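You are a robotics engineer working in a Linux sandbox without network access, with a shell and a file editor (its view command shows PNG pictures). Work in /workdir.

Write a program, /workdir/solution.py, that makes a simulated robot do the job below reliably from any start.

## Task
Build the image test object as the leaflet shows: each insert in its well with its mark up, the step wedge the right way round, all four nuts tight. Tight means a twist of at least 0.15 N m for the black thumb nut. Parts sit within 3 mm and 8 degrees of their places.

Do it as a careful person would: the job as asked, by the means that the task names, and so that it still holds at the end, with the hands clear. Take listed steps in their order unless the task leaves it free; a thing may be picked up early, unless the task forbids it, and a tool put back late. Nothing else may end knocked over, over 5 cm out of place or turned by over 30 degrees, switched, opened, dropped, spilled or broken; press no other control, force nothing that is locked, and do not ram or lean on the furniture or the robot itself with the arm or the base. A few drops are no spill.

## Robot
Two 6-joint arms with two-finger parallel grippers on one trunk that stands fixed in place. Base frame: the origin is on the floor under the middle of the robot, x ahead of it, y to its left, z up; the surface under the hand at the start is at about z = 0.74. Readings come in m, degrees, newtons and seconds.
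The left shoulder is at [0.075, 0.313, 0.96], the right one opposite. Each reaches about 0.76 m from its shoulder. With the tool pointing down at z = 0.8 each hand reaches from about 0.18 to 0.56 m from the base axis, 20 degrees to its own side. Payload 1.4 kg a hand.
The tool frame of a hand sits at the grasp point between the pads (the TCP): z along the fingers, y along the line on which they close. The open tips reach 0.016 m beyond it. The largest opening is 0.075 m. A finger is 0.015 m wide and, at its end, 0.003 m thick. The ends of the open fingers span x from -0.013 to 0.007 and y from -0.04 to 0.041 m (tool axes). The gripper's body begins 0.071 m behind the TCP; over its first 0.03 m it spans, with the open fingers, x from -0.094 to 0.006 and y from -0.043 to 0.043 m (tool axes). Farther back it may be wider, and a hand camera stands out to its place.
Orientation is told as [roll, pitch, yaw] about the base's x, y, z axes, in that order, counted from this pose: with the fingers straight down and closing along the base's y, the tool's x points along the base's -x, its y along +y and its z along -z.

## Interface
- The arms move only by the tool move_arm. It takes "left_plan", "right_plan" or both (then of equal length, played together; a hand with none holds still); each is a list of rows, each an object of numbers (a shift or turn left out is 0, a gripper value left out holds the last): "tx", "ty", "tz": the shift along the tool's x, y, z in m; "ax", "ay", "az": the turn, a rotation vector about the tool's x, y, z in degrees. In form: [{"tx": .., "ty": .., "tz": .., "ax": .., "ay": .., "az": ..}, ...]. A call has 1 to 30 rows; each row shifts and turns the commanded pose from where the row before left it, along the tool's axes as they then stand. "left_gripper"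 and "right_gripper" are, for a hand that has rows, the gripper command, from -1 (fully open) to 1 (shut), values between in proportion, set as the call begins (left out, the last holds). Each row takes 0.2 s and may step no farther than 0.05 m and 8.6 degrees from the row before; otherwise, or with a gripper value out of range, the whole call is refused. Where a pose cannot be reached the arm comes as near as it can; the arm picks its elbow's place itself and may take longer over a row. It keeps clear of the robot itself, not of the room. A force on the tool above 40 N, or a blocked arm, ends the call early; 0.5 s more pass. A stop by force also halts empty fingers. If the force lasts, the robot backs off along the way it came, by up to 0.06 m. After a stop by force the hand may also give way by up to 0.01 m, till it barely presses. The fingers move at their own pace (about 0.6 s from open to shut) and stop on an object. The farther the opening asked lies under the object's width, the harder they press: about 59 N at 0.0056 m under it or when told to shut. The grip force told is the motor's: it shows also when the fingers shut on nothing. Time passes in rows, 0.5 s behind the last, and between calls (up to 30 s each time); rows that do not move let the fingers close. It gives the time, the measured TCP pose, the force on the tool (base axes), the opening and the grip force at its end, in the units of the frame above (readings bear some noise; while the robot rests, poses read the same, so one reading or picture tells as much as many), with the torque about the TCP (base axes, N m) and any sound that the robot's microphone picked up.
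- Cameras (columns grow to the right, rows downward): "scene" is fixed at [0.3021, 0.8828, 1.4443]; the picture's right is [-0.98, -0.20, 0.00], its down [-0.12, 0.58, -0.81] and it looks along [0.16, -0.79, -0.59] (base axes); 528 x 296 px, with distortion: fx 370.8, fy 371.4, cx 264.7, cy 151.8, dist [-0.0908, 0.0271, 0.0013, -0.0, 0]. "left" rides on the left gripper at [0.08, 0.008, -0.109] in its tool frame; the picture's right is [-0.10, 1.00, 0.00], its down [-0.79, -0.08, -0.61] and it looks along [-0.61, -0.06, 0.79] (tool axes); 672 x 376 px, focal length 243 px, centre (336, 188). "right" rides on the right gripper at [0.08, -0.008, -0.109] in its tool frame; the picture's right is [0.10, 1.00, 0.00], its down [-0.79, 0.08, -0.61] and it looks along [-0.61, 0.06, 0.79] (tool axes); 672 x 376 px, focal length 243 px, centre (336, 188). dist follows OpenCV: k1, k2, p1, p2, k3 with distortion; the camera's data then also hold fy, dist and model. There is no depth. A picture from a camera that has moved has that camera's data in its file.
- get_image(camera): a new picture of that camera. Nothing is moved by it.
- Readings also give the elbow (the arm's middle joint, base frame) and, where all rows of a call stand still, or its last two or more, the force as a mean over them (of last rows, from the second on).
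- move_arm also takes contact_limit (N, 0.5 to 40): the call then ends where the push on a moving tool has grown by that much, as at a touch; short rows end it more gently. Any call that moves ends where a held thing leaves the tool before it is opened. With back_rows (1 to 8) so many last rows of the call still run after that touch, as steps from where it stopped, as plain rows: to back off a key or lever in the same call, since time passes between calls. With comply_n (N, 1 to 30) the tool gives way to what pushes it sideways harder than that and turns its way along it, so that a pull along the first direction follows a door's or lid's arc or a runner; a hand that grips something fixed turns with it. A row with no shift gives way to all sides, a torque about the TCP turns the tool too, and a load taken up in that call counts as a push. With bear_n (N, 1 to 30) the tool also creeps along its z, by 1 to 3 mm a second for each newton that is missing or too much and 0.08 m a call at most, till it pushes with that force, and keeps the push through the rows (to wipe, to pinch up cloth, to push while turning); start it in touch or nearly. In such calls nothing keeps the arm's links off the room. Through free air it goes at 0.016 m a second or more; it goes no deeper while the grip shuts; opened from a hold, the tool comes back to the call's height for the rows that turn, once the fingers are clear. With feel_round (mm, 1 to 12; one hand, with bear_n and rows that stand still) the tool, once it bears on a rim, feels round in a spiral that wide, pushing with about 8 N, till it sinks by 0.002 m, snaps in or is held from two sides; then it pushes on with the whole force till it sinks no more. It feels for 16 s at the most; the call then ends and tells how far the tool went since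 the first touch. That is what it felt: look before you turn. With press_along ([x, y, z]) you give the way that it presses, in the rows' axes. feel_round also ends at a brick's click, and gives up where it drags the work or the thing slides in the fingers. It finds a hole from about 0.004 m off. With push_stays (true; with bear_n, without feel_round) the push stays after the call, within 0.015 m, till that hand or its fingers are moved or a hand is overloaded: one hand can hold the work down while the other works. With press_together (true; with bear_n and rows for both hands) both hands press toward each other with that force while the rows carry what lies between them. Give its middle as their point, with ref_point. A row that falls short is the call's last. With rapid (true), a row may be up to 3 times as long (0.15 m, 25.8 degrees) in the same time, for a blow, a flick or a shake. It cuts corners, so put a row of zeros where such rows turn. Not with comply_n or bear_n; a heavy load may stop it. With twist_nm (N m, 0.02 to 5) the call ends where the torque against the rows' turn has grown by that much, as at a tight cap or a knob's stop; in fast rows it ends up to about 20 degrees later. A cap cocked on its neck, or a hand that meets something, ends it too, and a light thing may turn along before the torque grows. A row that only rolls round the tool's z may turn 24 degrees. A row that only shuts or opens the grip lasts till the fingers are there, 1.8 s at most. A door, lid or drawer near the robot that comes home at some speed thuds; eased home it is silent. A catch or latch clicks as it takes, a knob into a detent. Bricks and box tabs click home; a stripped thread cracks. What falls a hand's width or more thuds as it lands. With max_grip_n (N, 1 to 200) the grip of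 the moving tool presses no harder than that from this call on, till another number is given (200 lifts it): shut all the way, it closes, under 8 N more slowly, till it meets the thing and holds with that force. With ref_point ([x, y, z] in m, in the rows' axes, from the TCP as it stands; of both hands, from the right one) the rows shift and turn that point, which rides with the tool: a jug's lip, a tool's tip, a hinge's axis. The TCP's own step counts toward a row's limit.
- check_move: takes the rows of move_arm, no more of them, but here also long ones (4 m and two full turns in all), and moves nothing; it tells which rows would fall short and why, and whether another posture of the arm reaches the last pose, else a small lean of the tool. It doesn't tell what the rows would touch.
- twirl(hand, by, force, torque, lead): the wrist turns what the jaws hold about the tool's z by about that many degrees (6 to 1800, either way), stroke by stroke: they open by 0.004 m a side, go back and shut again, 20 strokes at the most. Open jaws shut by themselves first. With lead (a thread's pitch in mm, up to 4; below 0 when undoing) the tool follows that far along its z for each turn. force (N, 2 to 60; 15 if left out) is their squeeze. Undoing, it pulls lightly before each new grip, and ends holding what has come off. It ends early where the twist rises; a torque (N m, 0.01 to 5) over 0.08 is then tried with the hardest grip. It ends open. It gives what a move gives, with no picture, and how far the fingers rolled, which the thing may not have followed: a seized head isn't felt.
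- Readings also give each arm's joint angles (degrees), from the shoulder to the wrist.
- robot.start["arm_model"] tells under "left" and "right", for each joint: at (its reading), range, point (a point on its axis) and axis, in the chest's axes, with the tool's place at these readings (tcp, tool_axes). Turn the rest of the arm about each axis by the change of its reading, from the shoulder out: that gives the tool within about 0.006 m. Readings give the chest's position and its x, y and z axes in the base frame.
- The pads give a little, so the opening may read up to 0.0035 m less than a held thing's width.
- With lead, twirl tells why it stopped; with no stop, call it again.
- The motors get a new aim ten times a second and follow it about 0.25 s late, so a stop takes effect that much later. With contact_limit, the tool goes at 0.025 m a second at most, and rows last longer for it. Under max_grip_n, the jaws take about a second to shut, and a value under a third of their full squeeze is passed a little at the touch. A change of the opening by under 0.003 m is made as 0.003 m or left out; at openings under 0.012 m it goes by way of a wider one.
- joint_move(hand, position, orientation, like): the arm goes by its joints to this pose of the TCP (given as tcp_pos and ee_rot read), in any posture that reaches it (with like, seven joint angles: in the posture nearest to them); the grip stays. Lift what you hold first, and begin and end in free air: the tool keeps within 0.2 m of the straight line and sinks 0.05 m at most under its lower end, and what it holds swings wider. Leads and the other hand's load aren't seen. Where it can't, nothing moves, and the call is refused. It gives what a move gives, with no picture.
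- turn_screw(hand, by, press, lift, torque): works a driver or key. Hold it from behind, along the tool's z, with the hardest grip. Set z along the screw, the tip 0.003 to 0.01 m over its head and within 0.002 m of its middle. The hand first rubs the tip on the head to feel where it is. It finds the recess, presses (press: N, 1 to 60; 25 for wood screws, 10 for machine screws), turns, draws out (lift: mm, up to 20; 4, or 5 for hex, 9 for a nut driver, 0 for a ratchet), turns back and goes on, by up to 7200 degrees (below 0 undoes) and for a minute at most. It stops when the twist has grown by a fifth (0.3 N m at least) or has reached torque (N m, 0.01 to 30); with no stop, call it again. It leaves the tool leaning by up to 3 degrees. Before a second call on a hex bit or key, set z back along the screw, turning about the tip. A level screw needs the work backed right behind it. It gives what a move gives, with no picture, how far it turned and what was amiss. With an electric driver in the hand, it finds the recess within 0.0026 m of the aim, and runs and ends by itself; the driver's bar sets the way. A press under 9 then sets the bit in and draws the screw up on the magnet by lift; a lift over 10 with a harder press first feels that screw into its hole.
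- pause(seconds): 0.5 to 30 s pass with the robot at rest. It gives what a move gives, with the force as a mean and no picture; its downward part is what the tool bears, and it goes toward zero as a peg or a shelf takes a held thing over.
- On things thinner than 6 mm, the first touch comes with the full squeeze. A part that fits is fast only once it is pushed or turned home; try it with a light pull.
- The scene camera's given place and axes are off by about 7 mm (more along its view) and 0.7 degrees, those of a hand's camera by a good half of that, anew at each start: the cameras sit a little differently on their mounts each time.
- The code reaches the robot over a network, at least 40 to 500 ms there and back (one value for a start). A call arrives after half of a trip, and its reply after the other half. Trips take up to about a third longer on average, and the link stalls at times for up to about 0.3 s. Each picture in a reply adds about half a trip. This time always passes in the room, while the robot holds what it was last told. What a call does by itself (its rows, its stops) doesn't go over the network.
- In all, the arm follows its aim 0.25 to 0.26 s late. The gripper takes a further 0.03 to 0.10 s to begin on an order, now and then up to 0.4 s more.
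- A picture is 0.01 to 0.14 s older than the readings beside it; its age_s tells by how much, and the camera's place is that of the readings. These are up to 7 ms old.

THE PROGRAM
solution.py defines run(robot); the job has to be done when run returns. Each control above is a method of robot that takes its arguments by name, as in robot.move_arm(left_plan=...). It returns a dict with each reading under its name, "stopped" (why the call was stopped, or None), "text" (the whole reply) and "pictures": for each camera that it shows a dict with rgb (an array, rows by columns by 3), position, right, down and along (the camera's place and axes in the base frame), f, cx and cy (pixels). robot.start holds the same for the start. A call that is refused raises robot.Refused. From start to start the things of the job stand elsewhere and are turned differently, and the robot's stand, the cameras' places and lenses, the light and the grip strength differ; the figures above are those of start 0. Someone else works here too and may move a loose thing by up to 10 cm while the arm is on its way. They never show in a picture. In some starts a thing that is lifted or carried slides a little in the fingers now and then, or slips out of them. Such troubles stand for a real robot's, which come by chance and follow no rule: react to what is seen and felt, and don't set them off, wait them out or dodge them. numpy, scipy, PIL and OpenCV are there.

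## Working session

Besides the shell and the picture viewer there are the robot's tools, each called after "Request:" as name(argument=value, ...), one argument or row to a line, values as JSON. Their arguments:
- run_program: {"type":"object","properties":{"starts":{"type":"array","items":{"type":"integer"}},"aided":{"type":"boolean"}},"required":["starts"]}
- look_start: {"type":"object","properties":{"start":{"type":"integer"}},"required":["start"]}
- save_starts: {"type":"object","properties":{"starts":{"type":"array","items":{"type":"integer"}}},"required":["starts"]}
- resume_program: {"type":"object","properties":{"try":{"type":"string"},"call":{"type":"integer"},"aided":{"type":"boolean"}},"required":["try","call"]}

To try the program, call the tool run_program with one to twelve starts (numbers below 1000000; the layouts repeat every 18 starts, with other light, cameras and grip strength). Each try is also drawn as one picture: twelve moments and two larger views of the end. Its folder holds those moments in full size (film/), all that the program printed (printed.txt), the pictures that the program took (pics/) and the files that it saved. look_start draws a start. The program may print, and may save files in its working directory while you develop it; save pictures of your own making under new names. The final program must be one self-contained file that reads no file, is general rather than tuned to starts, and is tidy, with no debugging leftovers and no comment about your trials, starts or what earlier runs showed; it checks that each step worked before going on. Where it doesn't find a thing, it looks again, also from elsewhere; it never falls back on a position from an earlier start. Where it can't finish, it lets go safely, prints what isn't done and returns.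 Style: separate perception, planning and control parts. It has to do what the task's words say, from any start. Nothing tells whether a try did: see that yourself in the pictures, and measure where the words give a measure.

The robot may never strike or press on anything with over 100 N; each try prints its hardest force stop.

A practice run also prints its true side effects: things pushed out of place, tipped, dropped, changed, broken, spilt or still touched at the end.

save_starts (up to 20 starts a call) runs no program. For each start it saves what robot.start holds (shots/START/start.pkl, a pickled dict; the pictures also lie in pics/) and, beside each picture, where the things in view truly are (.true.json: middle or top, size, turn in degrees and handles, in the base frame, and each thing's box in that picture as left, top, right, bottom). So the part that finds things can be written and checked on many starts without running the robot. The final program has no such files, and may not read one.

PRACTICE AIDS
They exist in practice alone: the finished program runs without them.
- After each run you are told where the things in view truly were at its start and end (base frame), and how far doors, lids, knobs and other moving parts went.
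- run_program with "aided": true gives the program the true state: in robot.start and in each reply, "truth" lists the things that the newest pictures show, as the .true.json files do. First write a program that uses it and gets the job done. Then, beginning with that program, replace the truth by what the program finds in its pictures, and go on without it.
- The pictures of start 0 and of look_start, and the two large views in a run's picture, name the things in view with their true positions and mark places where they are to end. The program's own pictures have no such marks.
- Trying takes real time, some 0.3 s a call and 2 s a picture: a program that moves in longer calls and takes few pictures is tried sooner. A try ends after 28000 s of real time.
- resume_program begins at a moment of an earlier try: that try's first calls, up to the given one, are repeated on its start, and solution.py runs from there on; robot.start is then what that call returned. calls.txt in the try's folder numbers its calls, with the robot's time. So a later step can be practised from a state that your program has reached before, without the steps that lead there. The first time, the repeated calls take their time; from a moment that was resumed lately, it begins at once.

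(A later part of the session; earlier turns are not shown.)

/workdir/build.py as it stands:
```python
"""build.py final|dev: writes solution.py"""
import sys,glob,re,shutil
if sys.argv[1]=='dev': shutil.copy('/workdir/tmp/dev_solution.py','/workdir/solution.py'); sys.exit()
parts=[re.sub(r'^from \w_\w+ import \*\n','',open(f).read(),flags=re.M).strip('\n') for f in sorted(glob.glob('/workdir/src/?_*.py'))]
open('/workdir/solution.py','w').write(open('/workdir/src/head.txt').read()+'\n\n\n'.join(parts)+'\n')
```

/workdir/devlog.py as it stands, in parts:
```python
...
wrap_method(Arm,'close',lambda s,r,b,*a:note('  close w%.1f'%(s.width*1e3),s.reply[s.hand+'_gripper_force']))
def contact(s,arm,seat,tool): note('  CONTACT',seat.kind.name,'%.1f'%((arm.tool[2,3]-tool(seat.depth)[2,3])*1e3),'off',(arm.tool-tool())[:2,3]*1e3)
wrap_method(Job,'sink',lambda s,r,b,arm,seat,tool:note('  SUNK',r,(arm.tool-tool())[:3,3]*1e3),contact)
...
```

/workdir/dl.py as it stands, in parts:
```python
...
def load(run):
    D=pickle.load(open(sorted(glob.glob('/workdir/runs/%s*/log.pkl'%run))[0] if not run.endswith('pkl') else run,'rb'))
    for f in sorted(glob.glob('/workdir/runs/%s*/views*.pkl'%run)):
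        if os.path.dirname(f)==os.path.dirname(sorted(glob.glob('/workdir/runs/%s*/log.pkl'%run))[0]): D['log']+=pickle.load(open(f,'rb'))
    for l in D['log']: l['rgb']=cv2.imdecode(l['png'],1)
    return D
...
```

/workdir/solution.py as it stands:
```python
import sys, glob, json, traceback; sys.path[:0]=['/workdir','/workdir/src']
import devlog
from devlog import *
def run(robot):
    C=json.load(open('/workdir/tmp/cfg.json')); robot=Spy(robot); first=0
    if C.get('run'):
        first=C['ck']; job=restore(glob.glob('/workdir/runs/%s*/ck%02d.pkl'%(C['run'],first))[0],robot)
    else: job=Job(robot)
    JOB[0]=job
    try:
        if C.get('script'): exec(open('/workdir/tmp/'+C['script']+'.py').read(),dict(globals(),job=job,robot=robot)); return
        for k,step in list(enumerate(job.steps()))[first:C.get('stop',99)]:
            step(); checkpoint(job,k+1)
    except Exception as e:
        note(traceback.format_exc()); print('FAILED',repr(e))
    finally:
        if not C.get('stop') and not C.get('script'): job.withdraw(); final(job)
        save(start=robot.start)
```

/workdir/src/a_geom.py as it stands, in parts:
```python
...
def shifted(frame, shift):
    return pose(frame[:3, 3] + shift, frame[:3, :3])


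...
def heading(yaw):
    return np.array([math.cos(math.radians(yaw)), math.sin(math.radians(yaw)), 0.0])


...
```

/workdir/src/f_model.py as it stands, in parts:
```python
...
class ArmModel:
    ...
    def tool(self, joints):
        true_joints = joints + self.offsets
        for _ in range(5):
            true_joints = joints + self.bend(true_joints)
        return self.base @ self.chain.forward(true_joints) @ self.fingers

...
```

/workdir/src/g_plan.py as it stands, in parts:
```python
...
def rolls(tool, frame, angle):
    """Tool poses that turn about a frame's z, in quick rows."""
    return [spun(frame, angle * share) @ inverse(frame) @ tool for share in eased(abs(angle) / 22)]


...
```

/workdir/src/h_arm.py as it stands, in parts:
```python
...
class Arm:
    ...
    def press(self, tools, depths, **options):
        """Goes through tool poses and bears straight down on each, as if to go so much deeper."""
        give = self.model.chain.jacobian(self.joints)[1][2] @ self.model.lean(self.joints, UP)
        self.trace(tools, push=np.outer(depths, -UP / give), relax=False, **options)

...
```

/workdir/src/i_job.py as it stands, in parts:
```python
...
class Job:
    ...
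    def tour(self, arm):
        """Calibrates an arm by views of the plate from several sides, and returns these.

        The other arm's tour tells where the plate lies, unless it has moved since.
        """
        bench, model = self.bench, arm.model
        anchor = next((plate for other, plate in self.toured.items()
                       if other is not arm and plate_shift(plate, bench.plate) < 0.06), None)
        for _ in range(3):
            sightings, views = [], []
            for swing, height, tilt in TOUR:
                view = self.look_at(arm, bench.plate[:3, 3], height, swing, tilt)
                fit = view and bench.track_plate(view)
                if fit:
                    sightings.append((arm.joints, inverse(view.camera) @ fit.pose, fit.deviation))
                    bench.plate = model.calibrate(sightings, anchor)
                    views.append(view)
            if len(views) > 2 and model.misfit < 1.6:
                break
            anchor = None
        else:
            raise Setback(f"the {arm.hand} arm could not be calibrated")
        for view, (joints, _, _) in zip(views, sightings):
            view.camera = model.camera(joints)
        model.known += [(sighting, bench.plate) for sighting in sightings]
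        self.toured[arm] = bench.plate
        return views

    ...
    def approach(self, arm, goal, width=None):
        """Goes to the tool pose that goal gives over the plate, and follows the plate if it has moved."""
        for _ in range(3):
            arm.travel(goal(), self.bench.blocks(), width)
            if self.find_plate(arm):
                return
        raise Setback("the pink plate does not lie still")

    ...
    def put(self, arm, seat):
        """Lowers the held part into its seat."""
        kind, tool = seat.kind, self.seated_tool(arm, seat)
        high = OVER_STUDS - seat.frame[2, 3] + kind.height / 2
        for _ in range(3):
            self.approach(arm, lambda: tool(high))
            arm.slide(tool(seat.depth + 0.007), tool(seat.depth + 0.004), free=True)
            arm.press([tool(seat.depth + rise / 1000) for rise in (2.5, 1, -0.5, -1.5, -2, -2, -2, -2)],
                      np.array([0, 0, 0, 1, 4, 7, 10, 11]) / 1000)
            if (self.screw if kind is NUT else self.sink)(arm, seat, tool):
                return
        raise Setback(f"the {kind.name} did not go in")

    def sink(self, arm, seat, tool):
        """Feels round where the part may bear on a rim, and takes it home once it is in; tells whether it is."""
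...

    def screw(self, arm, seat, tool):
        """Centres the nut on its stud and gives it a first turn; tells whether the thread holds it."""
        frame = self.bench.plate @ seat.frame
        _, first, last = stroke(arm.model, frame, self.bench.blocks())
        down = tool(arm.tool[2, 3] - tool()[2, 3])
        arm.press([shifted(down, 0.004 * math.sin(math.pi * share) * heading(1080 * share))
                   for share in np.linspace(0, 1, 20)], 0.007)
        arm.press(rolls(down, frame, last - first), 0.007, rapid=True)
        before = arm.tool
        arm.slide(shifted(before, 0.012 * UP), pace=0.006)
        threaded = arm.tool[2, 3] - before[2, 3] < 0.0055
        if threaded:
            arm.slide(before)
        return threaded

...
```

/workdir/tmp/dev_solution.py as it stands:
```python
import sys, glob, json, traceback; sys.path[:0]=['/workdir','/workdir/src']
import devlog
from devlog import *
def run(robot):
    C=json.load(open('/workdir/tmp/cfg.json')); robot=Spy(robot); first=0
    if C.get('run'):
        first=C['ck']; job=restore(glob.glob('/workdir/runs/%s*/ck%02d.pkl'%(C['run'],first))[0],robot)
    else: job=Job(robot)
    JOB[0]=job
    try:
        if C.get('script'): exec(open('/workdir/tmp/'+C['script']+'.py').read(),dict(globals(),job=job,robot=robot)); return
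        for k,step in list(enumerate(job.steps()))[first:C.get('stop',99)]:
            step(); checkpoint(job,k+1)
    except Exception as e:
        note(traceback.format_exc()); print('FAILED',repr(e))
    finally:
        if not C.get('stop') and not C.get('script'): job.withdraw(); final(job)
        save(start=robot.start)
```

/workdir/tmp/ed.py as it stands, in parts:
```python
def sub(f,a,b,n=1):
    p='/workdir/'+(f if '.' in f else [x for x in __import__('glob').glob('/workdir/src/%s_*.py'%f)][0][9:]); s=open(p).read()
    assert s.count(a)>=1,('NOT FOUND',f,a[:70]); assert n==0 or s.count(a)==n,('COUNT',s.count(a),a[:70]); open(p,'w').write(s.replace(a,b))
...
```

```bash
cd /workdir/tmp && cat ed.py && cat > e17.py <<'E'
from ed import *
sub('i','''        for _ in range(3):
            self.approach(arm, lambda: tool(high))''','''        for attempt in range(3):
            self.approach(arm, lambda: tool(high))''')
sub('i','''            if (self.screw if kind is NUT else self.sink)(arm, seat, tool):''','''            if self.screw(arm, seat, tool, attempt > 0) if kind is NUT else self.sink(arm, seat, tool):''')
sub('i','''    def screw(self, arm, seat, tool):
        """Centres the nut on its stud and gives it a first turn; tells whether the thread holds it."""''','''    def screw(self, arm, seat, tool, seek):
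        """Gives the nut a first turn, with seek after feeling round for the stud; tells whether the thread holds it."""''')
sub('i','''        arm.press([shifted(down, 0.004 * math.sin(math.pi * share) * heading(1080 * share))
                   for share in np.linspace(0, 1, 20)], 0.007)
        arm.press(rolls(down, frame, last - first), 0.007, rapid=True)''','''        if seek:
            arm.press([shifted(down, 0.004 * math.sin(math.pi * share) * heading(1080 * share))
                       for share in np.linspace(0, 1, 20)], 0.01)
        arm.press(rolls(down, frame, last - first), 0.011, rapid=True)''')
E
python3 e17.py; echo '{"run":"033_start23","ck":16}' > cfg.json; cd ..; python3 build.py dev
```

```text
def sub(f,a,b,n=1):
    p='/workdir/'+(f if '.' in f else [x for x in __import__('glob').glob('/workdir/src/%s_*.py'%f)][0][9:]); s=open(p).read()
    assert s.count(a)>=1,('NOT FOUND',f,a[:70]); assert n==0 or s.count(a)==n,('COUNT',s.count(a),a[:70]); open(p,'w').write(s.replace(a,b))
def between(f,a,b,new):
    p='/workdir/'+(f if '.' in f else [x for x in __import__('glob').glob('/workdir/src/%s_*.py'%f)][0][9:]); s=open(p).read()
    assert s.count(a)==1,('COUNT',s.count(a),a); i=s.index(a); j=s.index(b,i+len(a)) if b else len(s); open(p,'w').write(s[:i]+new+s[j:])
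```

Request:
resume_program(
  try="033_start23",
  call=295,
  aided=true,
)

```text
start 23: the program ran to its end; ended at 625 s after 21 calls; force stops 0; side effects: none; picture: runs/034_start23/film.png
truly, at the start (base frame, m): pink insert plate middle [0.462, -0.017, 0.766], turned 108.0 degrees; blue fibre insert middle [0.545, 0.24, 0.758], turned -90.0 degrees; yellow speck insert middle [0.649, 0.306, 0.758], turned -90.0 degrees; green mass insert middle [0.597, 0.174, 0.758], turned -90.0 degrees; green mass insert middle [0.649, 0.24, 0.758], turned -90.0 degrees; blue fibre insert middle [0.597, 0.306, 0.758], turned -90.0 degrees; yellow speck insert middle [0.545, 0.174, 0.758], turned -90.0 degrees; yellow speck insert middle [0.597, 0.24, 0.758], turned -90.0 degrees; green mass insert middle [0.545, 0.306, 0.758], turned -90.0 degrees; blue fibre insert middle [0.649, 0.174, 0.758], turned -90.0 degrees; step wedge middle [0.441, 0.204, 0.758], turned 0.0 degrees; clear cover plate middle [0.545, -0.226, 0.753], turned 0.0 degrees; red contrast plug middle [0.282, -0.229, 0.751], turned 0.0 degrees; white spacer middle [0.493, 0.306, 0.753], turned -90.0 degrees; white spacer middle [0.493, 0.24, 0.753], turned -90.0 degrees; white spacer middle [0.493, 0.174, 0.753], turned -90.0 degrees
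truly, at the end (base frame, m): pink insert plate middle [0.329, 0.006, 0.766], turned 99.0 degrees; blue fibre insert middle [0.3, -0.053, 0.764], turned 100.0 degrees; yellow speck insert middle [0.375, -0.042, 0.764], turned -108.0 degrees; green mass insert middle [0.288, 0.022, 0.764], turned 110.0 degrees; green mass insert middle [0.37, -0.004, 0.764], turned -174.0 degrees; blue fibre insert middle [0.363, 0.034, 0.764], turned -79.0 degrees; yellow speck insert middle [0.294, -0.016, 0.764], turned 169.0 degrees; yellow speck insert middle [0.325, 0.027, 0.764], turned 172.0 degrees; green mass insert middle [0.338, -0.047, 0.764], turned -120.0 degrees; blue fibre insert middle [0.332, -0.01, 0.764], turned -80.0 degrees; step wedge middle [0.32, 0.064, 0.764], turned 99.0 degrees; clear cover plate middle [0.329, 0.006, 0.788], turned 99.0 degrees; red contrast plug middle [0.282, -0.229, 0.751], turned 0.0 degrees; white spacer middle [0.396, -0.07, 0.77], turned -97.0 degrees; black thumb nut middle [0.649, -0.334, 0.751], turned -90.0 degrees; black thumb nut middle [0.597, -0.334, 0.751], turned -90.0 degrees
FAILED TypeError('contact() takes 4 positional arguments but 5 were given')
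```

```bash
cd /workdir && sed -i 's/def contact(s,arm,seat,tool):/def contact(s,arm,seat,tool,*a):/' devlog.py
```

```text
(no output)
```

Request:
resume_program(
  try="033_start23",
  call=295,
  aided=true,
)

```text
start 23: the program ran to its end; ended at 1226 s after 314 calls; force stops 0; side effects: none; picture: runs/035_start23/film.png
truly, at the start (base frame, m): pink insert plate middle [0.462, -0.017, 0.766], turned 108.0 degrees; blue fibre insert middle [0.545, 0.24, 0.758], turned -90.0 degrees; yellow speck insert middle [0.649, 0.306, 0.758], turned -90.0 degrees; green mass insert middle [0.597, 0.174, 0.758], turned -90.0 degrees; green mass insert middle [0.649, 0.24, 0.758], turned -90.0 degrees; blue fibre insert middle [0.597, 0.306, 0.758], turned -90.0 degrees; yellow speck insert middle [0.545, 0.174, 0.758], turned -90.0 degrees; yellow speck insert middle [0.597, 0.24, 0.758], turned -90.0 degrees; green mass insert middle [0.545, 0.306, 0.758], turned -90.0 degrees; blue fibre insert middle [0.649, 0.174, 0.758], turned -90.0 degrees; step wedge middle [0.441, 0.204, 0.758], turned 0.0 degrees; clear cover plate middle [0.545, -0.226, 0.753], turned 0.0 degrees; red contrast plug middle [0.282, -0.229, 0.751], turned 0.0 degrees; white spacer middle [0.493, 0.306, 0.753], turned -90.0 degrees; white spacer middle [0.493, 0.24, 0.753], turned -90.0 degrees; white spacer middle [0.493, 0.174, 0.753], turned -90.0 degrees
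truly, at the end (base frame, m): pink insert plate middle [0.333, 0.011, 0.766], turned 100.0 degrees; blue fibre insert middle [0.304, -0.05, 0.764], turned 100.0 degrees; yellow speck insert middle [0.379, -0.036, 0.764], turned -120.0 degrees; green mass insert middle [0.292, 0.026, 0.764], turned 103.0 degrees; green mass insert middle [0.372, 0.001, 0.764], turned -168.0 degrees; blue fibre insert middle [0.367, 0.038, 0.764], turned -80.0 degrees; yellow speck insert middle [0.298, -0.012, 0.764], turned 170.0 degrees; yellow speck insert middle [0.329, 0.032, 0.764], turned 171.0 degrees; green mass insert middle [0.342, -0.042, 0.764], turned -116.0 degrees; blue fibre insert middle [0.335, -0.006, 0.764], turned -80.0 degrees; step wedge middle [0.322, 0.068, 0.764], turned 100.0 degrees; clear cover plate middle [0.332, 0.01, 0.788], turned 100.0 degrees; red contrast plug middle [0.332, 0.01, 0.795], turned 27.0 degrees; white spacer middle [0.372, 0.105, 0.77], turned -116.0 degrees; white spacer middle [0.265, 0.086, 0.77], turned -153.0 degrees; white spacer middle [0.4, -0.066, 0.77], turned -116.0 degrees
```

```bash
cd /workdir; ./lg 035 "CONTACT nut|THREAD|drift|TIGHT|PRINT|Error" 130 | head -90
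```

```text
== /workdir/runs/035_start23/dev.txt
[306 606s] drift -1 -1 0 0 0 0 plate [330. 6.] 100 F [-2.9, -1.6, 5.7]
[306 606s] CONTACT nut -2.4 off [-0.8 -0.]
[308 609s] drift -1 -1 . 0 0 0 plate [330. 6.] 100 F [3.7, 2.3, 3.4]
[310 612s] drift -1 -1 . 0 -1 0 plate [330. 6.] 100 F [-1.9, -0.4, -4.6]
[312 613s] drift -1 -1 . 0 -1 0 plate [330. 6.] 100 F [-0.8, -0.6, 1.4]
[312 613s] THREADED True
[361 722s] TIGHT strokes 11
[371 741s] drift -1 -1 0 0 0 . plate [331. 8.] 101 F [-0.6, -4.6, 5.0]
[371 741s] CONTACT nut -1.2 off [-0.7 0.4]
[373 744s] drift -1 -1 . 0 0 1 plate [331. 8.] 101 F [2.3, 3.3, 3.2]
[375 746s] drift 0 0 . 0 0 1 plate [331. 7.] 101 F [0.0, 0.2, -4.1]
[377 747s] drift 0 0 . 0 0 1 plate [331. 7.] 101 F [1.8, 1.2, 2.3]
[377 747s] THREADED True
[434 862s] TIGHT strokes 25
[444 883s] drift 0 -1 0 0 -1 2 plate [331. 8.] 101 F [0.4, -0.5, 7.5]
[444 883s] CONTACT nut -2.9 off [-2.1 1.]
[446 886s] drift 0 -1 0 0 -1 2 plate [331. 8.] 101 F [3.4, 0.1, 5.4]
[448 888s] drift 0 -1 0 0 -1 2 plate [330. 7.] 101 F [0.4, 1.0, -6.3]
[450 890s] drift 0 -1 0 0 -1 2 plate [330. 7.] 101 F [0.5, -0.3, 2.6]
[450 890s] THREADED True
[499 996s] TIGHT strokes 36
[521 1047s] drift 0 -2 1 0 0 . plate [331. 9.] 101 F [-1.4, 0.7, 6.9]
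[521 1047s] CONTACT nut -0.1 off [-1.2 -1.9]
[523 1050s] drift 0 -2 1 0 0 -2 plate [331. 9.] 101 F [2.1, -0.6, 3.3]
[525 1052s] drift 0 -2 1 0 0 -2 plate [331. 9.] 101 F [-1.2, 2.2, 0.1]
[525 1052s] THREADED False
[531 1066s] drift -1 -2 0 0 -2 . plate [332. 9.] 101 F [-0.5, 0.3, 8.0]
[531 1066s] CONTACT nut -0.6 off [-1.4 -0.6]
[533 1071s] drift 0 1 1 -1 -1 . plate [332. 11.] 100 F [4.6, -2.1, 3.2]
[535 1074s] drift 0 1 1 -1 -1 -4 plate [332. 11.] 100 F [3.8, -1.7, 2.1]
[537 1076s] drift 0 0 0 -2 -1 -5 plate [331. 11.] 101 F [2.1, -0.6, -5.0]
[539 1078s] drift 0 0 0 -2 -1 -5 plate [331. 11.] 101 F [-0.6, 2.0, 0.9]
[539 1078s] THREADED True
[588 1190s] TIGHT strokes 47
```

```bash
cd /workdir && rm tmp/drift && echo '{}' > tmp/cfg.json && cp -r src tmp/src_035 && df -h /workdir | tail -1 && du -sh runs
```

```text
/dev/vda        252G  3.5G   78G   5% /
2.0G	runs
```

Request:
run_program(
  starts=[7,8,9,10,11,12],
  aided=true,
)

```text
start 7: the program ran to its end; ended at 1198 s after 589 calls; force stops 0; side effects: none; picture: runs/036_start7/film.png
truly, at the start (base frame, m): pink insert plate middle [0.478, -0.064, 0.766], turned -81.0 degrees; blue fibre insert middle [0.545, 0.19, 0.758], turned -90.0 degrees; yellow speck insert middle [0.649, 0.256, 0.758], turned -90.0 degrees; green mass insert middle [0.597, 0.124, 0.758], turned -90.0 degrees; green mass insert middle [0.649, 0.19, 0.758], turned -90.0 degrees; blue fibre insert middle [0.597, 0.256, 0.758], turned -90.0 degrees; yellow speck insert middle [0.545, 0.124, 0.758], turned -90.0 degrees; yellow speck insert middle [0.597, 0.19, 0.758], turned -90.0 degrees; green mass insert middle [0.545, 0.256, 0.758], turned -90.0 degrees; blue fibre insert middle [0.649, 0.124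, 0.758], turned -90.0 degrees; step wedge middle [0.441, 0.154, 0.758], turned 0.0 degrees; clear cover plate middle [0.545, -0.276, 0.753], turned 0.0 degrees; red contrast plug middle [0.319, -0.384, 0.751], turned 58.0 degrees; white spacer middle [0.493, 0.256, 0.753], turned -90.0 degrees; white spacer middle [0.493, 0.19, 0.753], turned -90.0 degrees; white spacer middle [0.493, 0.124, 0.753], turned -90.0 degrees
truly, at the end (base frame, m): pink insert plate middle [0.346, -0.007, 0.766], turned -83.0 degrees; blue fibre insert middle [0.376, 0.052, 0.764], turned -83.0 degrees; yellow speck insert middle [0.301, 0.041, 0.764], turned -150.0 degrees; green mass insert middle [0.386, -0.023, 0.764], turned -155.0 degrees; green mass insert middle [0.306, 0.004, 0.764], turned -168.0 degrees; blue fibre insert middle [0.31, -0.034, 0.764], turned 94.0 degrees; yellow speck insert middle [0.381, 0.014, 0.764], turned -9.0 degrees; yellow speck insert middle [0.349, -0.029, 0.764], turned -152.0 degrees; green mass insert middle [0.338, 0.047, 0.764], turned -108.0 degrees; blue fibre insert middle [0.343, 0.008, 0.764], turned -79.0 degrees; step wedge middle [0.354, -0.066, 0.764], turned -82.0 degrees; clear cover plate middle [0.346, -0.006, 0.788], turned 97.0 degrees; red contrast plug middle [0.346, -0.006, 0.796], turned 157.0 degrees; white spacer middle [0.303, -0.099, 0.77], turned 165.0 degrees; white spacer middle [0.41, -0.086, 0.77], turned -120.0 degrees; white spacer middle [0.281, 0.072, 0.77], turned -177.0 degrees

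start 8: the program ran to its end; ended at 1245 s after 603 calls; force stops 0; side effects: none; picture: runs/036_start8/film.png
truly, at the start (base frame, m): pink insert plate middle [0.457, -0.084, 0.766], turned -162.0 degrees; blue fibre insert middle [0.547, 0.166, 0.758], turned -86.0 degrees; yellow speck insert middle [0.646, 0.239, 0.758], turned -86.0 degrees; green mass insert middle [0.604, 0.104, 0.758], turned -86.0 degrees; green mass insert middle [0.651, 0.174, 0.758], turned -86.0 degrees; blue fibre insert middle [0.594, 0.236, 0.758], turned -86.0 degrees; yellow speck insert middle [0.552, 0.1, 0.758], turned -86.0 degrees; yellow speck insert middle [0.599, 0.17, 0.758], turned -86.0 degrees; green mass insert middle [0.542, 0.232, 0.758], turned -86.0 degrees; blue fibre insert middle [0.655, 0.108, 0.758], turned -86.0 degrees; step wedge middle [0.446, 0.123, 0.758], turned 4.0 degrees; clear cover plate middle [0.545, -0.276, 0.753], turned 0.0 degrees; red contrast plug middle [0.304, -0.333, 0.751], turned -118.0 degrees; white spacer middle [0.49, 0.228, 0.753], turned -86.0 degrees; white spacer middle [0.495, 0.162, 0.753], turned -86.0 degrees; white spacer middle [0.5, 0.096, 0.753], turned -86.0 degrees
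truly, at the end (base frame, m): pink insert plate middle [0.327, -0.021, 0.766], turned -95.0 degrees; blue fibre insert middle [0.37, 0.03, 0.764], turned -97.0 degrees; yellow speck insert middle [0.294, 0.036, 0.764], turned -171.0 degrees; green mass insert middle [0.363, -0.047, 0.764], turned -168.0 degrees; green mass insert middle [0.291, -0.003, 0.764], turned -156.0 degrees; blue fibre insert middle [0.287, -0.04, 0.764], turned -100.0 degrees; yellow speck insert middle [0.366, -0.009, 0.764], turned 54.0 degrees; yellow speck insert middle [0.325, -0.044, 0.764], turned -167.0 degrees; green mass insert middle [0.333, 0.033, 0.764], turned -108.0 degrees; blue fibre insert middle [0.329, -0.005, 0.764], turned -96.0 degrees; step wedge middle [0.322, -0.08, 0.764], turned -95.0 degrees; clear cover plate middle [0.327, -0.021, 0.788], turned 86.0 degrees; red contrast plug middle [0.327, -0.021, 0.795], turned -87.0 degrees; white spacer middle [0.267, -0.103, 0.77], turned -146.0 degrees; white spacer middle [0.375, -0.112, 0.77], turned 124.0 degrees; white spacer middle [0.389, 0.06, 0.77], turned -109.0 degrees

start 9: the program ran to its end; ended at 505 s after 280 calls; force stops 0; side effects: none; picture: runs/036_start9/film.png
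truly, at the start (base frame, m): pink insert plate middle [0.467, -0.003, 0.766], turned -78.0 degrees; blue fibre insert middle [0.545, 0.24, 0.758], turned -90.0 degrees; yellow speck insert middle [0.649, 0.306, 0.758], turned -90.0 degrees; green mass insert middle [0.597, 0.174, 0.758], turned -90.0 degrees; green mass insert middle [0.649, 0.24, 0.758], turned -90.0 degrees; blue fibre insert middle [0.597, 0.306, 0.758], turned -90.0 degrees; yellow speck insert middle [0.545, 0.174, 0.758], turned -90.0 degrees; yellow speck insert middle [0.597, 0.24, 0.758], turned -90.0 degrees; green mass insert middle [0.545, 0.306, 0.758], turned -90.0 degrees; blue fibre insert middle [0.649, 0.174, 0.758], turned -90.0 degrees; step wedge middle [0.441, 0.204, 0.758], turned 0.0 degrees; clear cover plate middle [0.551, -0.211, 0.753], turned -2.0 degrees; red contrast plug middle [0.444, -0.315, 0.755], turned -92.0 degrees; white spacer middle [0.493, 0.306, 0.753], turned -90.0 degrees; white spacer middle [0.493, 0.24, 0.753], turned -90.0 degrees; white spacer middle [0.493, 0.174, 0.753], turned -90.0 degrees
truly, at the end (base frame, m): pink insert plate middle [0.343, -0.004, 0.766], turned -79.0 degrees; blue fibre insert middle [0.37, 0.056, 0.764], turned -81.0 degrees; yellow speck insert middle [0.296, 0.041, 0.764], turned -150.0 degrees; green mass insert middle [0.384, -0.018, 0.764], turned -151.0 degrees; green mass insert middle [0.303, 0.004, 0.764], turned -169.0 degrees; blue fibre insert middle [0.309, -0.033, 0.764], turned -80.0 degrees; yellow speck insert middle [0.376, 0.019, 0.764], turned -152.0 degrees; yellow speck insert middle [0.347, -0.026, 0.764], turned -152.0 degrees; green mass insert middle [0.332, 0.049, 0.764], turned 118.0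 degrees; blue fibre insert middle [0.339, 0.011, 0.764], turned -79.0 degrees; step wedge middle [0.354, -0.062, 0.764], turned -80.0 degrees; clear cover plate middle [0.551, -0.211, 0.753], turned -2.0 degrees; red contrast plug middle [0.444, -0.315, 0.755], turned -92.0 degrees; white spacer middle [0.411, -0.078, 0.77], turned -97.0 degrees; black thumb nut middle [0.652, -0.322, 0.751], turned -92.0 degrees; black thumb nut middle [0.6, -0.32, 0.751], turned -92.0 degrees
Trying again: the left arm does not reach there.
Trying again: the left arm does not reach there.
Trying again: the left arm does not reach there.
Trying again: the left arm does not reach there.
Trying again: the left arm does not reach there.
Trying again: the left arm does not reach there.
Trying again: the left arm does not reach there.
Trying again: the left arm does not reach there.
Trying again: the left arm does not reach there.
Trying again: the left arm does not reach there.
Trying again: the left arm does not reach there.
Trying again: the left arm does not reach there.
Trying again: the left arm does not reach there.
Trying again: the left arm does not reach there.
Trying again: the left arm does not reach there.
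Trying again: the left arm does not reach there.
FAILED Setback('the spacer could not be put in')

start 10: the program ran to its end; ended at 1608 s after 792 calls; force stops 0; side effects: none; picture: runs/036_start10/film.png
truly, at the start (base frame, m): pink insert plate middle [0.45, -0.059, 0.766], turned 86.0 degrees; blue fibre insert middle [0.545, 0.19, 0.758], turned -90.0 degrees; yellow speck insert middle [0.649, 0.256, 0.758], turned -90.0 degrees; green mass insert middle [0.597, 0.124, 0.758], turned -90.0 degrees; green mass insert middle [0.649, 0.19, 0.758], turned -90.0 degrees; blue fibre insert middle [0.597, 0.256, 0.758], turned -90.0 degrees; yellow speck insert middle [0.545, 0.124, 0.758], turned -90.0 degrees; yellow speck insert middle [0.597, 0.19, 0.758], turned -90.0 degrees; green mass insert middle [0.545, 0.256, 0.758], turned -90.0 degrees; blue fibre insert middle [0.649, 0.124, 0.758], turned -90.0 degrees; step wedge middle [0.441, 0.154, 0.758], turned 0.0 degrees; clear cover plate middle [0.55, -0.277, 0.753], turned 3.0 degrees; red contrast plug middle [0.323, -0.352, 0.751], turned -147.0 degrees; white spacer middle [0.493, 0.256, 0.753], turned -90.0 degrees; white spacer middle [0.493, 0.19, 0.753], turned -90.0 degrees; white spacer middle [0.493, 0.124, 0.753], turned -90.0 degrees
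truly, at the end (base frame, m): pink insert plate middle [0.321, 0.07, 0.766], turned 100.0 degrees; blue fibre insert middle [0.293, 0.01, 0.764], turned -84.0 degrees; yellow speck insert middle [0.368, 0.023, 0.764], turned -118.0 degrees; green mass insert middle [0.28, 0.085, 0.764], turned -132.0 degrees; green mass insert middle [0.362, 0.061, 0.764], turned -155.0 degrees; blue fibre insert middle [0.355, 0.099, 0.764], turned -79.0 degrees; yellow speck insert middle [0.287, 0.047, 0.764], turned -46.0 degrees; yellow speck insert middle [0.317, 0.092, 0.764], turned 170.0 degrees; green mass insert middle [0.331, 0.016, 0.764], turned 114.0 degrees; blue fibre insert middle [0.324, 0.054, 0.764], turned -78.0 degrees; step wedge middle [0.311, 0.128, 0.764], turned 100.0 degrees; clear cover plate middle [0.321, 0.07, 0.788], turned -80.0 degrees; red contrast plug middle [0.321, 0.069, 0.796], turned -137.0 degrees; white spacer middle [0.359, 0.164, 0.77], turned -115.0 degrees; white spacer middle [0.389, -0.005, 0.77], turned -149.0 degrees; white spacer middle [0.283, -0.024, 0.77], turned -169.0 degrees
Trying again: the pink plate was lost from sight.
Trying again: the right arm could not be calibrated.
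Trying again: the right arm could not be calibrated.
Trying again: the right arm could not be calibrated.
Trying again: the pink plate was lost from sight.
Trying again: the pink plate was lost from sight.
Trying again: the pink plate was lost from sight.

start 11: the program ran to its end; ended at 1186 s after 601 calls; force stops 0; side effects: none; picture: runs/036_start11/film.png
truly, at the start (base frame, m): pink insert plate middle [0.472, 0.034, 0.766], turned -105.0 degrees; blue fibre insert middle [0.545, 0.29, 0.758], turned -90.0 degrees; yellow speck insert middle [0.649, 0.356, 0.758], turned -90.0 degrees; green mass insert middle [0.597, 0.224, 0.758], turned -90.0 degrees; green mass insert middle [0.649, 0.29, 0.758], turned -90.0 degrees; blue fibre insert middle [0.597, 0.356, 0.758], turned -90.0 degrees; yellow speck insert middle [0.545, 0.224, 0.758], turned -90.0 degrees; yellow speck insert middle [0.597, 0.29, 0.758], turned -90.0 degrees; green mass insert middle [0.545, 0.356, 0.758], turned -90.0 degrees; blue fibre insert middle [0.649, 0.224, 0.758], turned -90.0 degrees; step wedge middle [0.441, 0.254, 0.758], turned 0.0 degrees; clear cover plate middle [0.545, -0.176, 0.753], turned 0.0 degrees; red contrast plug middle [0.345, -0.203, 0.751], turned 143.0 degrees; white spacer middle [0.493, 0.356, 0.753], turned -90.0 degrees; white spacer middle [0.493, 0.29, 0.753], turned -90.0 degrees; white spacer middle [0.493, 0.224, 0.753], turned -90.0 degrees
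truly, at the end (base frame, m): pink insert plate middle [0.334, -0.002, 0.766], turned -86.0 degrees; blue fibre insert middle [0.367, 0.056, 0.764], turned -82.0 degrees; yellow speck insert middle [0.292, 0.049, 0.764], turned -157.0 degrees; green mass insert middle [0.374, -0.02, 0.764], turned -168.0 degrees; green mass insert middle [0.295, 0.012, 0.764], turned -157.0 degrees; blue fibre insert middle [0.298, -0.026, 0.764], turned 106.0 degrees; yellow speck insert middle [0.371, 0.018, 0.764], turned 128.0 degrees; yellow speck insert middle [0.336, -0.024, 0.764], turned -156.0 degrees; green mass insert middle [0.33, 0.053, 0.764], turned 111.0 degrees; blue fibre insert middle [0.333, 0.015, 0.764], turned -90.0 degrees; step wedge middle [0.339, -0.06, 0.764], turned -86.0 degrees; clear cover plate middle [0.334, -0.001, 0.788], turned 94.0 degrees; red contrast plug middle [0.334, -0.001, 0.795], turned -176.0 degrees; white spacer middle [0.287, -0.091, 0.77], turned -157.0 degrees; white spacer middle [0.394, -0.084, 0.77], turned -157.0 degrees; white spacer middle [0.274, 0.081, 0.77], turned -138.0 degrees
Trying again: the blue insert is not home in its seat.
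Trying again: the blue insert is not where it was.

start 12: the program ran to its end; ended at 1560 s after 631 calls; force stops 0; side effects: none; picture: runs/036_start12/film.png
truly, at the start (base frame, m): pink insert plate middle [0.477, 0.081, 0.766], turned 33.0 degrees; blue fibre insert middle [0.545, 0.336, 0.758], turned -90.0 degrees; yellow speck insert middle [0.65, 0.402, 0.758], turned -90.0 degrees; green mass insert middle [0.597, 0.27, 0.758], turned -90.0 degrees; green mass insert middle [0.649, 0.336, 0.758], turned -90.0 degrees; blue fibre insert middle [0.598, 0.402, 0.758], turned -90.0 degrees; yellow speck insert middle [0.545, 0.27, 0.758], turned -90.0 degrees; yellow speck insert middle [0.597, 0.336, 0.758], turned -90.0 degrees; green mass insert middle [0.546, 0.402, 0.758], turned -90.0 degrees; blue fibre insert middle [0.649, 0.27, 0.758], turned -90.0 degrees; step wedge middle [0.441, 0.301, 0.758], turned 0.0 degrees; clear cover plate middle [0.545, -0.126, 0.753], turned 0.0 degrees; red contrast plug middle [0.42, -0.255, 0.755], turned 78.0 degrees; white spacer middle [0.494, 0.403, 0.753], turned -90.0 degrees; white spacer middle [0.442, 0.403, 0.753], turned -90.0 degrees; black thumb nut middle [0.649, -0.234, 0.751], turned -90.0 degrees
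truly, at the end (base frame, m): pink insert plate middle [0.312, -0.009, 0.766], turned 90.0 degrees; blue fibre insert middle [0.274, -0.062, 0.764], turned -92.0 degrees; yellow speck insert middle [0.35, -0.063, 0.764], turned -125.0 degrees; green mass insert middle [0.274, 0.013, 0.764], turned -179.0 degrees; green mass insert middle [0.351, -0.025, 0.764], turned -176.0 degrees; blue fibre insert middle [0.351, 0.013, 0.764], turned -84.0 degrees; yellow speck insert middle [0.275, -0.025, 0.764], turned 164.0 degrees; yellow speck insert middle [0.312, 0.013, 0.764], turned -123.0 degrees; green mass insert middle [0.312, -0.063, 0.764], turned 146.0 degrees; blue fibre insert middle [0.312, -0.025, 0.764], turned 85.0 degrees; step wedge middle [0.312, 0.051, 0.764], turned 90.0 degrees; clear cover plate middle [0.313, -0.009, 0.788], turned 90.0 degrees; red contrast plug middle [0.313, -0.009, 0.795], turned 95.0 degrees; white spacer middle [0.366, 0.077, 0.77], turned -149.0 degrees; white spacer middle [0.259, 0.077, 0.77], turned -146.0 degrees; white spacer middle [0.367, -0.095, 0.77], turned -105.0 degrees
Trying again: the blue insert is not where it was.
Trying again: the nut did not go in.
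Trying again: the nut is not tight yet.
```

```bash
cd /workdir; ./lg 036 "THREADED F|SUNK F|PRINT|Error|STOP.*[^w]$|SOUND|DONE" 130 | grep -v "torque grew" | head -70
```

```text
== /workdir/runs/036_start10/dev.txt
[425 841s] THREADED False
[441 880s] PRINT Trying again: the pink plate was lost from sight.
[476 945s] PRINT Trying again: the right arm could not be calibrated.
[508 1002s] PRINT Trying again: the right arm could not be calibrated.
[540 1058s] PRINT Trying again: the right arm could not be calibrated.
[574 1125s] PRINT Trying again: the pink plate was lost from sight.
[593 1169s] PRINT Trying again: the pink plate was lost from sight.
[611 1211s] PRINT Trying again: the pink plate was lost from sight.
[792 1608s] DONE 20
== /workdir/runs/036_start11/dev.txt
[101 171s] PRINT Trying again: the blue is not home in its seat.
[117 199s] PRINT Trying again: the blue is not where it was.
[301 557s] THREADED False
[451 875s] THREADED False
[601 1186s] DONE 20
== /workdir/runs/036_start12/dev.txt
[86 190s] PRINT Trying again: the blue is not where it was.
[357 871s] THREADED False
[365 894s] THREADED False
[373 919s] THREADED False
[373 919s] PRINT Trying again: the nut did not go in.
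[433 1076s] STOPPED stopped in row 5 (right hand): the held thing left the tool; the commanded pose is now the measured one
[443 1099s] PRINT Trying again: the nut is not tight yet.
[631 1559s] DONE 20
== /workdir/runs/036_start7/dev.txt
[173 325s] SUNK False [2.4 -1.5 12.6]
[206 395s] SUNK False [3.2 -0. 9.2]
[589 1198s] DONE 20
== /workdir/runs/036_start8/dev.txt
[302 590s] THREADED False
[448 914s] THREADED False
[603 1245s] DONE 20
== /workdir/runs/036_start9/dev.txt
[218 418s] SUNK False [3.7 -0.7 31.8]
[223 431s] SUNK False [3.8 -1. 31.6]
[244 472s] PRINT Trying again: the left arm does not reach there.
[246 473s] PRINT Trying again: the left arm does not reach there.
[248 475s] PRINT Trying again: the left arm does not reach there.
[250 477s] PRINT Trying again: the left arm does not reach there.
[252 479s] PRINT Trying again: the left arm does not reach there.
[254 480s] PRINT Trying again: the left arm does not reach there.
[256 482s] PRINT Trying again: the left arm does not reach there.
[258 484s] PRINT Trying again: the left arm does not reach there.
[260 486s] PRINT Trying again: the left arm does not reach there.
[262 487s] PRINT Trying again: the left arm does not reach there.
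[264 489s] PRINT Trying again: the left arm does not reach there.
[266 490s] PRINT Trying again: the left arm does not reach there.
[268 492s] PRINT Trying again: the left arm does not reach there.
[270 493s] PRINT Trying again: the left arm does not reach there.
[272 495s] PRINT Trying again: the left arm does not reach there.
[274 497s] PRINT Trying again: the left arm does not reach there.
[280 505s] DONE 11
```

```bash
cd /workdir && cat > sl <<'E'
#!/bin/sh
# sl RUN from to [width]: slice of the dev log
awk -F'[[ ]' -v a=$2 -v b=$3 '$2>=a && $2<=b' /workdir/runs/$1/dev.txt | sed 's/<fill//; s/  */ /g; s/\[ /[/g; s/ \]/]/g; s/ insert//; s/ [0-9]*s\]/]/' | grep -v "release\|<let_go\|torque grew" | cut -c1-${4:-130}
E
chmod +x sl; ./sl 036_start9 207 249
```

```text
[208] plate inspect<finish n268 q0.73 d[0.6 0.2 0.2 -0. 0. 0.1] err[-0.1 1.2 -0. 0. -0. -0.2]
[208] height -0.2 yaw -0.1 q0.78 c1.00 s0.91 true [-0.2 -0.3 0. -1.]
[208] CHECKPOINT 11 call 208 cpu 29
[208] grasp 0 spacer [49.2 17.7 75.2] ('L', 0, False)
[209] move travel<take 14 miss [0.3 0.4 1.6 0.1 0. 0.2] w33.7 z790.9
[210] confirm spacer True d [0.9 0.7 0.5 0.1 -0.2 0.] err [-0.4 3.3 -0.3]
[211] move slide<take 6 miss [0.9 0.7 3.3 -0. -0. 0.3] w33.7 z769.0
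[212] move slide<take 3 miss [-2.5 1.1 -2.4 0.2 0.6 0.1] w23.8 z762.3
[213] close w14.2 28.3
[214] move travel<approach<put 17 miss [-2.2 0.7 -1.3 -0.1 0.2 0.1] w14.2 z816.2
[215] held q0.69 c0.99 s0.40 d [-0. -0.1 -0.7 -0.1 -1. -0.]
[215] plate find_plate<approach n123 q0.74 d[-0.5 0.6 -1.2 0.3 -0. -0.1] err[-0.6 1.8 -1.2 0.4 -0. -0.3]
[216] move slide<put 4 miss [-0.3 0.6 -0.5 -0.1 0.2 0.] w14.2 z811.5
[217] move trace<press<put 8 miss [0.8 -2.2 2. -0.4 -0.4 -0.2] w14.2 z808.0
[217] CONTACT spacer -0.0 off [0.8 -2.2]
[218] move trace<press<feel_round 30 miss [-2.3 -0.7 0.8 -0. 0.1 0.2] w14.2 z808.8
[218] SUNK False [3.7 -0.7 31.8]
[219] move travel<approach<put 6 miss [-1. 2.2 -1.1 0.3 0.2 0.] w14.2 z815.0
[220] held q0.71 c0.99 s0.38 d [0.1 -0. -0.2 -0.1 -0.9 -0.]
[220] plate find_plate<approach n117 q0.75 d[-0.3 0.8 -0. 0.1 0.3 0.] err[-0.9 2.6 -1.3 0.5 0.3 -0.2]
[221] move slide<put 4 miss [-0.6 1.5 -1.2 0.3 0.1 0.1] w14.2 z811.2
[222] move trace<press<put 8 miss [0.1 -3.2 1.7 -0.5 -0.4 -0.4] w14.2 z808.1
[222] CONTACT spacer -0.3 off [0.1 -3.2]
[223] move trace<press<feel_round 30 miss [-2.2 -1. 0.8 -0.3 0.6 0.1] w14.2 z809.0
[223] SUNK False [3.8 -1. 31.6]
[224] move travel<approach<put 6 miss [0.6 -1.6 -0.3 -0.1 -0.1 -0.1] w14.2 z816.1
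[225] held q0.61 c0.99 s0.38 d [0.2 -0.1 -0.2 -0.1 -1.1 -0.]
[225] plate find_plate<approach n115 q0.72 d[-0.3 -0.2 -0.2 -0.1 -0. 0.] err[-1.2 2.4 -1.4 0.4 0.3 -0.2]
[226] move slide<put 4 miss [0. -0.4 0.8 -0.3 -0.3 -0.] w14.2 z812.6
[227] move trace<press<put 8 miss [0.2 0.6 -11.4 -0.2 0.1 0.] w14.2 z794.5
[227] CONTACT spacer -13.4 off [0.2 0.6]
[228] move slide<sink<put 5 miss [-0.1 -0.5 6.1 -0. -0.1 -0.] w14.2 z779.0
[228] SUNK True [0.1 0.1 2.1]
[232] plate inspect<finish n129 q0.79 d[0.2 0.1 0.5 -0.1 0.4 -0.1] err[-1. 2.5 -0.9 0.3 0.6 -0.3]
[232] height -1.3 q0.85 c0.99 s0.75 true [-0.8 0.6 1. 0.]
[232] CHECKPOINT 12 call 232 cpu 30
[232] grasp 0 spacer [49.2 24.5 75.2] ('L', 10, False)
[233] move travel<take 17 miss [-0.3 0.6 0.3 0.1 -0.1 -0.1] w34.3 z790.1
[234] confirm spacer True d [1.2 -1.8 0.5 0.1 -0.2 0.] err [0.4 3.4 -0.5]
[235] move slide<take 6 miss [0.3 0.2 -0.6 0.1 0. -0.1] w34.3 z765.7
[236] close w14.9 26.8
[237] move travel<approach<put 20 miss [-0.2 -0.2 1.5 -0.3 -0.2 0.1] w14.9 z820.6
[238] held q0.80 c1.00 s0.51 d [0.2 -0. 0.5 -0.1 -1.1 0.]
[238] plate find_plate<approach n129 q0.72 d[1.2 -1.1 1.4 0.1 -1.4 0.3] err[0.1 1.4 0.5 0.4 -0.8 -0.]
[239] move slide<put 4 miss [1.1 -1.4 6.9 -0.5 -0.5 -0.1] w14.9 z825.5
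[240] move trace<press<put 8 miss [1.4 1.3 0.1 -0.1 0.1 0.3] w14.9 z812.7
[240] CONTACT spacer -1.9 off [1.4 1.3]
[241] move trace<press<feel_round 30 miss [-3.5 1.4 -7.2 0.7 1.2 0.1] w14.9 z805.5
[242] move slide<sink<put 5 miss [-0.5 -0.7 3.1 -0.1 0.2 -0.1] w14.9 z782.7
[242] SUNK True [1.9 0.6 -0.9]
[244] PRINT Trying again: the left arm does not reach there.
[246] PRINT Trying again: the left arm does not reach there.
[248] PRINT Trying again: the left arm does not reach there.
```

```bash
cd /workdir && cat src/f_model.py && cat > tmp/q1.py <<'E'
from dl import *
D=pickle.load(open('/workdir/runs/%s/log.pkl'%sys.argv[1],'rb')); h=sys.argv[2]
for m in D['moves']:
    if int(sys.argv[3])<=m['call']<=int(sys.argv[4]): d=m['d']; print(m['call'],m['tag'][:40],d[h+'_joint angles'],d[h+'_tcp_pos'],d[h+'_contact_force'],d[h+'_grip_width'])
print([j['range'] for j in D['start']['arm_model'][h]['joints']] if 'joints' in D['start']['arm_model'][h] else D['start']['arm_model'][h].keys())
E
./r q1 036_start9 left 236 246
```

```text
from e_bench import *
# ----------------------------------------------------------------------------
# Perception: the arms as they truly are
# ----------------------------------------------------------------------------

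STIFFNESS = np.radians([80.0, 80, 80, 10, 10, 10])
OPEN = 0.075
CAMERA_BOX = box((0.064, 0.096), (-0.026, 0.026), (-0.128, -0.092))


def hand_solids(width):
    """The gripper at an opening as convex solids, in the tool frame."""
    solids = [box((-0.094, 0.006), (-0.046, 0.046), (-0.11, -0.062))]
    for side in (1, -1):
        tip, knee, root = (box((back, 0.006), side * (width / 2 + np.array([0, thick])), (z,))
                           for z, back, thick in ((0.016, -0.005, 0.0024), (-0.006, -0.023, 0.0063),
                                                  (-0.068, -0.072, 0.028)))
        solids += [np.stack(ends, 1).reshape(8, 3) for ends in ((tip, knee), (knee, root))]
    return solids


def finger_shape(width):
    """The outline of the finger tips as the hand's camera sees it."""
    lines = (((6, 2.7, 14), (6, 5.9, -4), (0, 1, 0), 1.5), ((4, 0.1, 16), (-3, 0.1, 16), (0, -1, 0), 1.5),
             ((-8, -0.2, 12.5), (-24, -0.2, -8), (0, -1, 0), 3), ((6, 0.5, 14.7), (6, 1.5, 14.7), UP, 0.3))
    rows = []
    for mirror in (np.ones(3), np.array([1, -1, 1])):
        for *ends, outward, spacing in lines:
            first, last = (np.array(ends) / 1000 + (0, width / 2, 0)) * mirror
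            rows.append(line_edges(first, last, outward * mirror, BLACK, spacing / 1000))
    return lambda eye: np.vstack(rows)


def read_pose(reply, hand):
    roll, pitch, yaw = reply[hand + "_ee_rot"]
    rotation = turn((0, 0, yaw)) @ turn((0, pitch, 0)) @ turn((roll, 0, 0)) @ TOOL_DOWN
    return pose(reply[hand + "_tcp_pos"], rotation)


class ArmModel:
    """An arm's chain with its errors: joint offsets, a drift of the readings, the base's shift
    and tilt, the fingers' shift and the camera's turn."""

    SPREADS = np.repeat([0.7, 1.5, 3, 1.5, 0.012, 0.012, 0.7, 0.0015, 0.5], [1, 2, 2, 1, 3, 3, 2, 3, 3])
    DRIFT_WEIGHTS = np.array([57.3] * 3 + [8.0] * 3)

    def __init__(self, start, hand):
        self.chain = Chain(start, hand)
        self.side = 1 if hand == "left" else -1
        self.shoulder = self.chain.points[0]
        picture = start["pictures"][hand]
        axes = orthonormal(np.array([picture["right"], picture["down"], picture["along"]]).T)
        self.seen_mount = inverse(read_pose(start, hand)) @ pose(picture["position"], axes)
        self.known, self.misfit = [], 0.0
        self.adjust(np.zeros(len(self.SPREADS)))

    def adjust(self, errors):
        self.errors = errors
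        self.offsets, self.drift, shift, tilt, fingers, camera = np.split(errors, [6, 9, 12, 14, 17])
        self.base = pose(self.shoulder + shift, turn((*tilt, 0))) @ pose(-self.shoulder)
        self.fingers = pose(fingers)
        self.mount = pose(rotation=turn(camera)) @ self.seen_mount

    def find_fingers(self, pictures, width):
        """Places the camera on the hand by where the finger tips show; tells whether they did."""
        views = [View(picture, self.seen_mount) for picture in pictures]
        fit = Fit(views, finger_shape(width), np.eye(4), [0.004] * 3 + [0.4] * 3, (14, 12, 9, 6, 4, 2.5, 2))
        if fit.quality > 0.6:
            self.seen_mount = inverse(fit.pose) @ self.seen_mount
            self.adjust(self.errors)
        return fit.quality > 0.6

    def bend(self, true_joints):
        """How far the joints truly stand from their readings."""
        slopes = self.chain.jacobian(true_joints)[1] * self.DRIFT_WEIGHTS[:, None]
        drift = np.r_[self.drift, 0, 0, 0] * self.DRIFT_WEIGHTS
        return self.offsets + slopes.T @ np.linalg.solve(slopes @ slopes.T + 0.045 ** 2 * np.eye(6), drift)

    def tool(self, joints):
        true_joints = joints + self.offsets
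        for _ in range(5):
            true_joints = joints + self.bend(true_joints)
        return self.base @ self.chain.forward(true_joints) @ self.fingers

    def camera(self, joints):
        return self.tool(joints) @ self.mount

    def azimuth(self, point):
        return bearing(point[:2] - self.shoulder[:2])

    def distance(self, points):
        return np.linalg.norm(points[..., :2] - self.shoulder[:2], axis=-1)

    def solve(self, goal, seed=None, elbow=17, margin=2):
        """Joint readings that put the tool at goal with the elbow bent; None if there are none."""
        if seed is None:
            azimuth = self.azimuth(goal[:3, 3])
            roll = wrap(bearing(goal[:3, 1]) - 90 - azimuth)
            if abs(roll) > 130:
                return None
            seed = np.array([-self.side * azimuth, 45, 70, 60, 90, self.side * roll])
        true_joints = self.chain.solve(inverse(self.base) @ goal @ inverse(self.fingers), seed + self.offsets)
        if true_joints is None:
            return None
        joints = true_joints - self.bend(true_joints)
        both, (low, high) = np.array([joints, true_joints]), self.chain.limits.T
        within = (both > low + margin).all() and (both < high - margin).all()
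        return joints if within and both[:, 2].min() > elbow else None

    def lean(self, joints, force):
        """How far the soft joints must be aimed past their place to exert a force at the tool."""
        return np.degrees(self.chain.jacobian(joints + self.offsets)[1][:3].T @ force) / STIFFNESS

    def calibrate(self, sightings, anchor):
        """Adjusts the errors so that all sightings agree; returns where the plate lay in the new ones.

        A sighting holds the joints, the plate's pose in the camera and that pose's deviation.
        known pairs the earlier ones with where the plate lay, and anchor tells that for the new ones, if it can.
        """
        count, (joints, seen, _) = len(self.SPREADS), sightings[-1]
        guess = levelled(self.camera(joints) @ seen, PLATE_TOP)

        def unpack(values):
            self.adjust(values[:count] * self.SPREADS)
            x, y, yaw = values[count:]
            return nudged(guess, np.array([x / 1000, y / 1000, 0, 0, 0, yaw])) if anchor is None else anchor

        def misfits(values):
            pairs = self.known + list(zip(sightings, itertools.repeat(unpack(values))))
            return np.concatenate([difference(self.camera(joints) @ seen, plate)
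                                   / np.hypot(2 * deviation, [0.0008] * 3 + [0.2] * 3)
                                   for (joints, seen, deviation), plate in pairs] + [values[:count]])

        first = np.r_[self.errors / self.SPREADS, np.zeros(3)]
        result = least_squares(misfits, first + 1e-3, loss="soft_l1", f_scale=2, ftol=1e-3, max_nfev=15)
        self.misfit = result.fun[-count - 6 * len(sightings):-count].std()
        return unpack(result.x)
236 send<close<take<fill<complete [7.5, 48.6, 0.0, 84.7, 36.5, 90.2, 5.4] [0.4927, 0.2398, 0.766] [0.5, 0.2, -0.1] 0.0149
237 send<play<travel<approach<put [46.0, 68.5, 0.0, 32.6, 71.1, 94.6, 36.6] [0.4089, -0.0796, 0.8243] [-4.6, 5.4, -0.3] 0.0149
239 send<play<slide<put<fill [46.1, 69.5, 0.0, 29.5, 72.7, 95.0, 36.6] [0.4115, -0.0816, 0.8292] [-2.8, 3.1, 0.9] 0.0149
240 send<play<trace<press<put [45.8, 70.0, 0.0, 31.4, 71.0, 94.9, 36.8] [0.4118, -0.079, 0.8164] [0.4, -1.4, 0.2] 0.0149
241 send<play<trace<press<feel_round [45.6, 75.9, 0.0, 21.3, 76.5, 94.6, 36.4] [0.4128, -0.079, 0.8092] [-3.1, 1.5, 0.7] 0.0149
242 send<play<slide<sink<put [45.7, 75.0, 0.0, 28.3, 70.6, 94.4, 36.4] [0.4122, -0.08, 0.7864] [-5.0, 4.4, 0.2] 0.0149
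243 send<play<release<let_go<fill [45.8, 74.9, 0.0, 28.1, 70.7, 94.4, 36.4] [0.4119, -0.0802, 0.7874] [-2.1, 2.4, -0.3] 0.0149
244 send<release<let_go<fill<complete [45.8, 75.4, 0.0, 26.4, 71.5, 94.4, 36.4] [0.4133, -0.0819, 0.7905] [-2.6, 3.3, 0.1] 0.0231
245 send<play<release<free_hand<recover [45.8, 75.3, 0.0, 26.4, 71.7, 94.4, 36.4] [0.4132, -0.0821, 0.7918] [-2.6, 3.6, 0.4] 0.0231
246 send<release<free_hand<recover<complete [45.8, 75.9, 0.0, 24.5, 72.5, 94.4, 36.4] [0.4152, -0.0839, 0.7952] [-2.9, 2.8, 0.1] 0.03
dict_keys(['at', 'range', 'point', 'axis', 'slides', 'tcp', 'tool_axes'])
```

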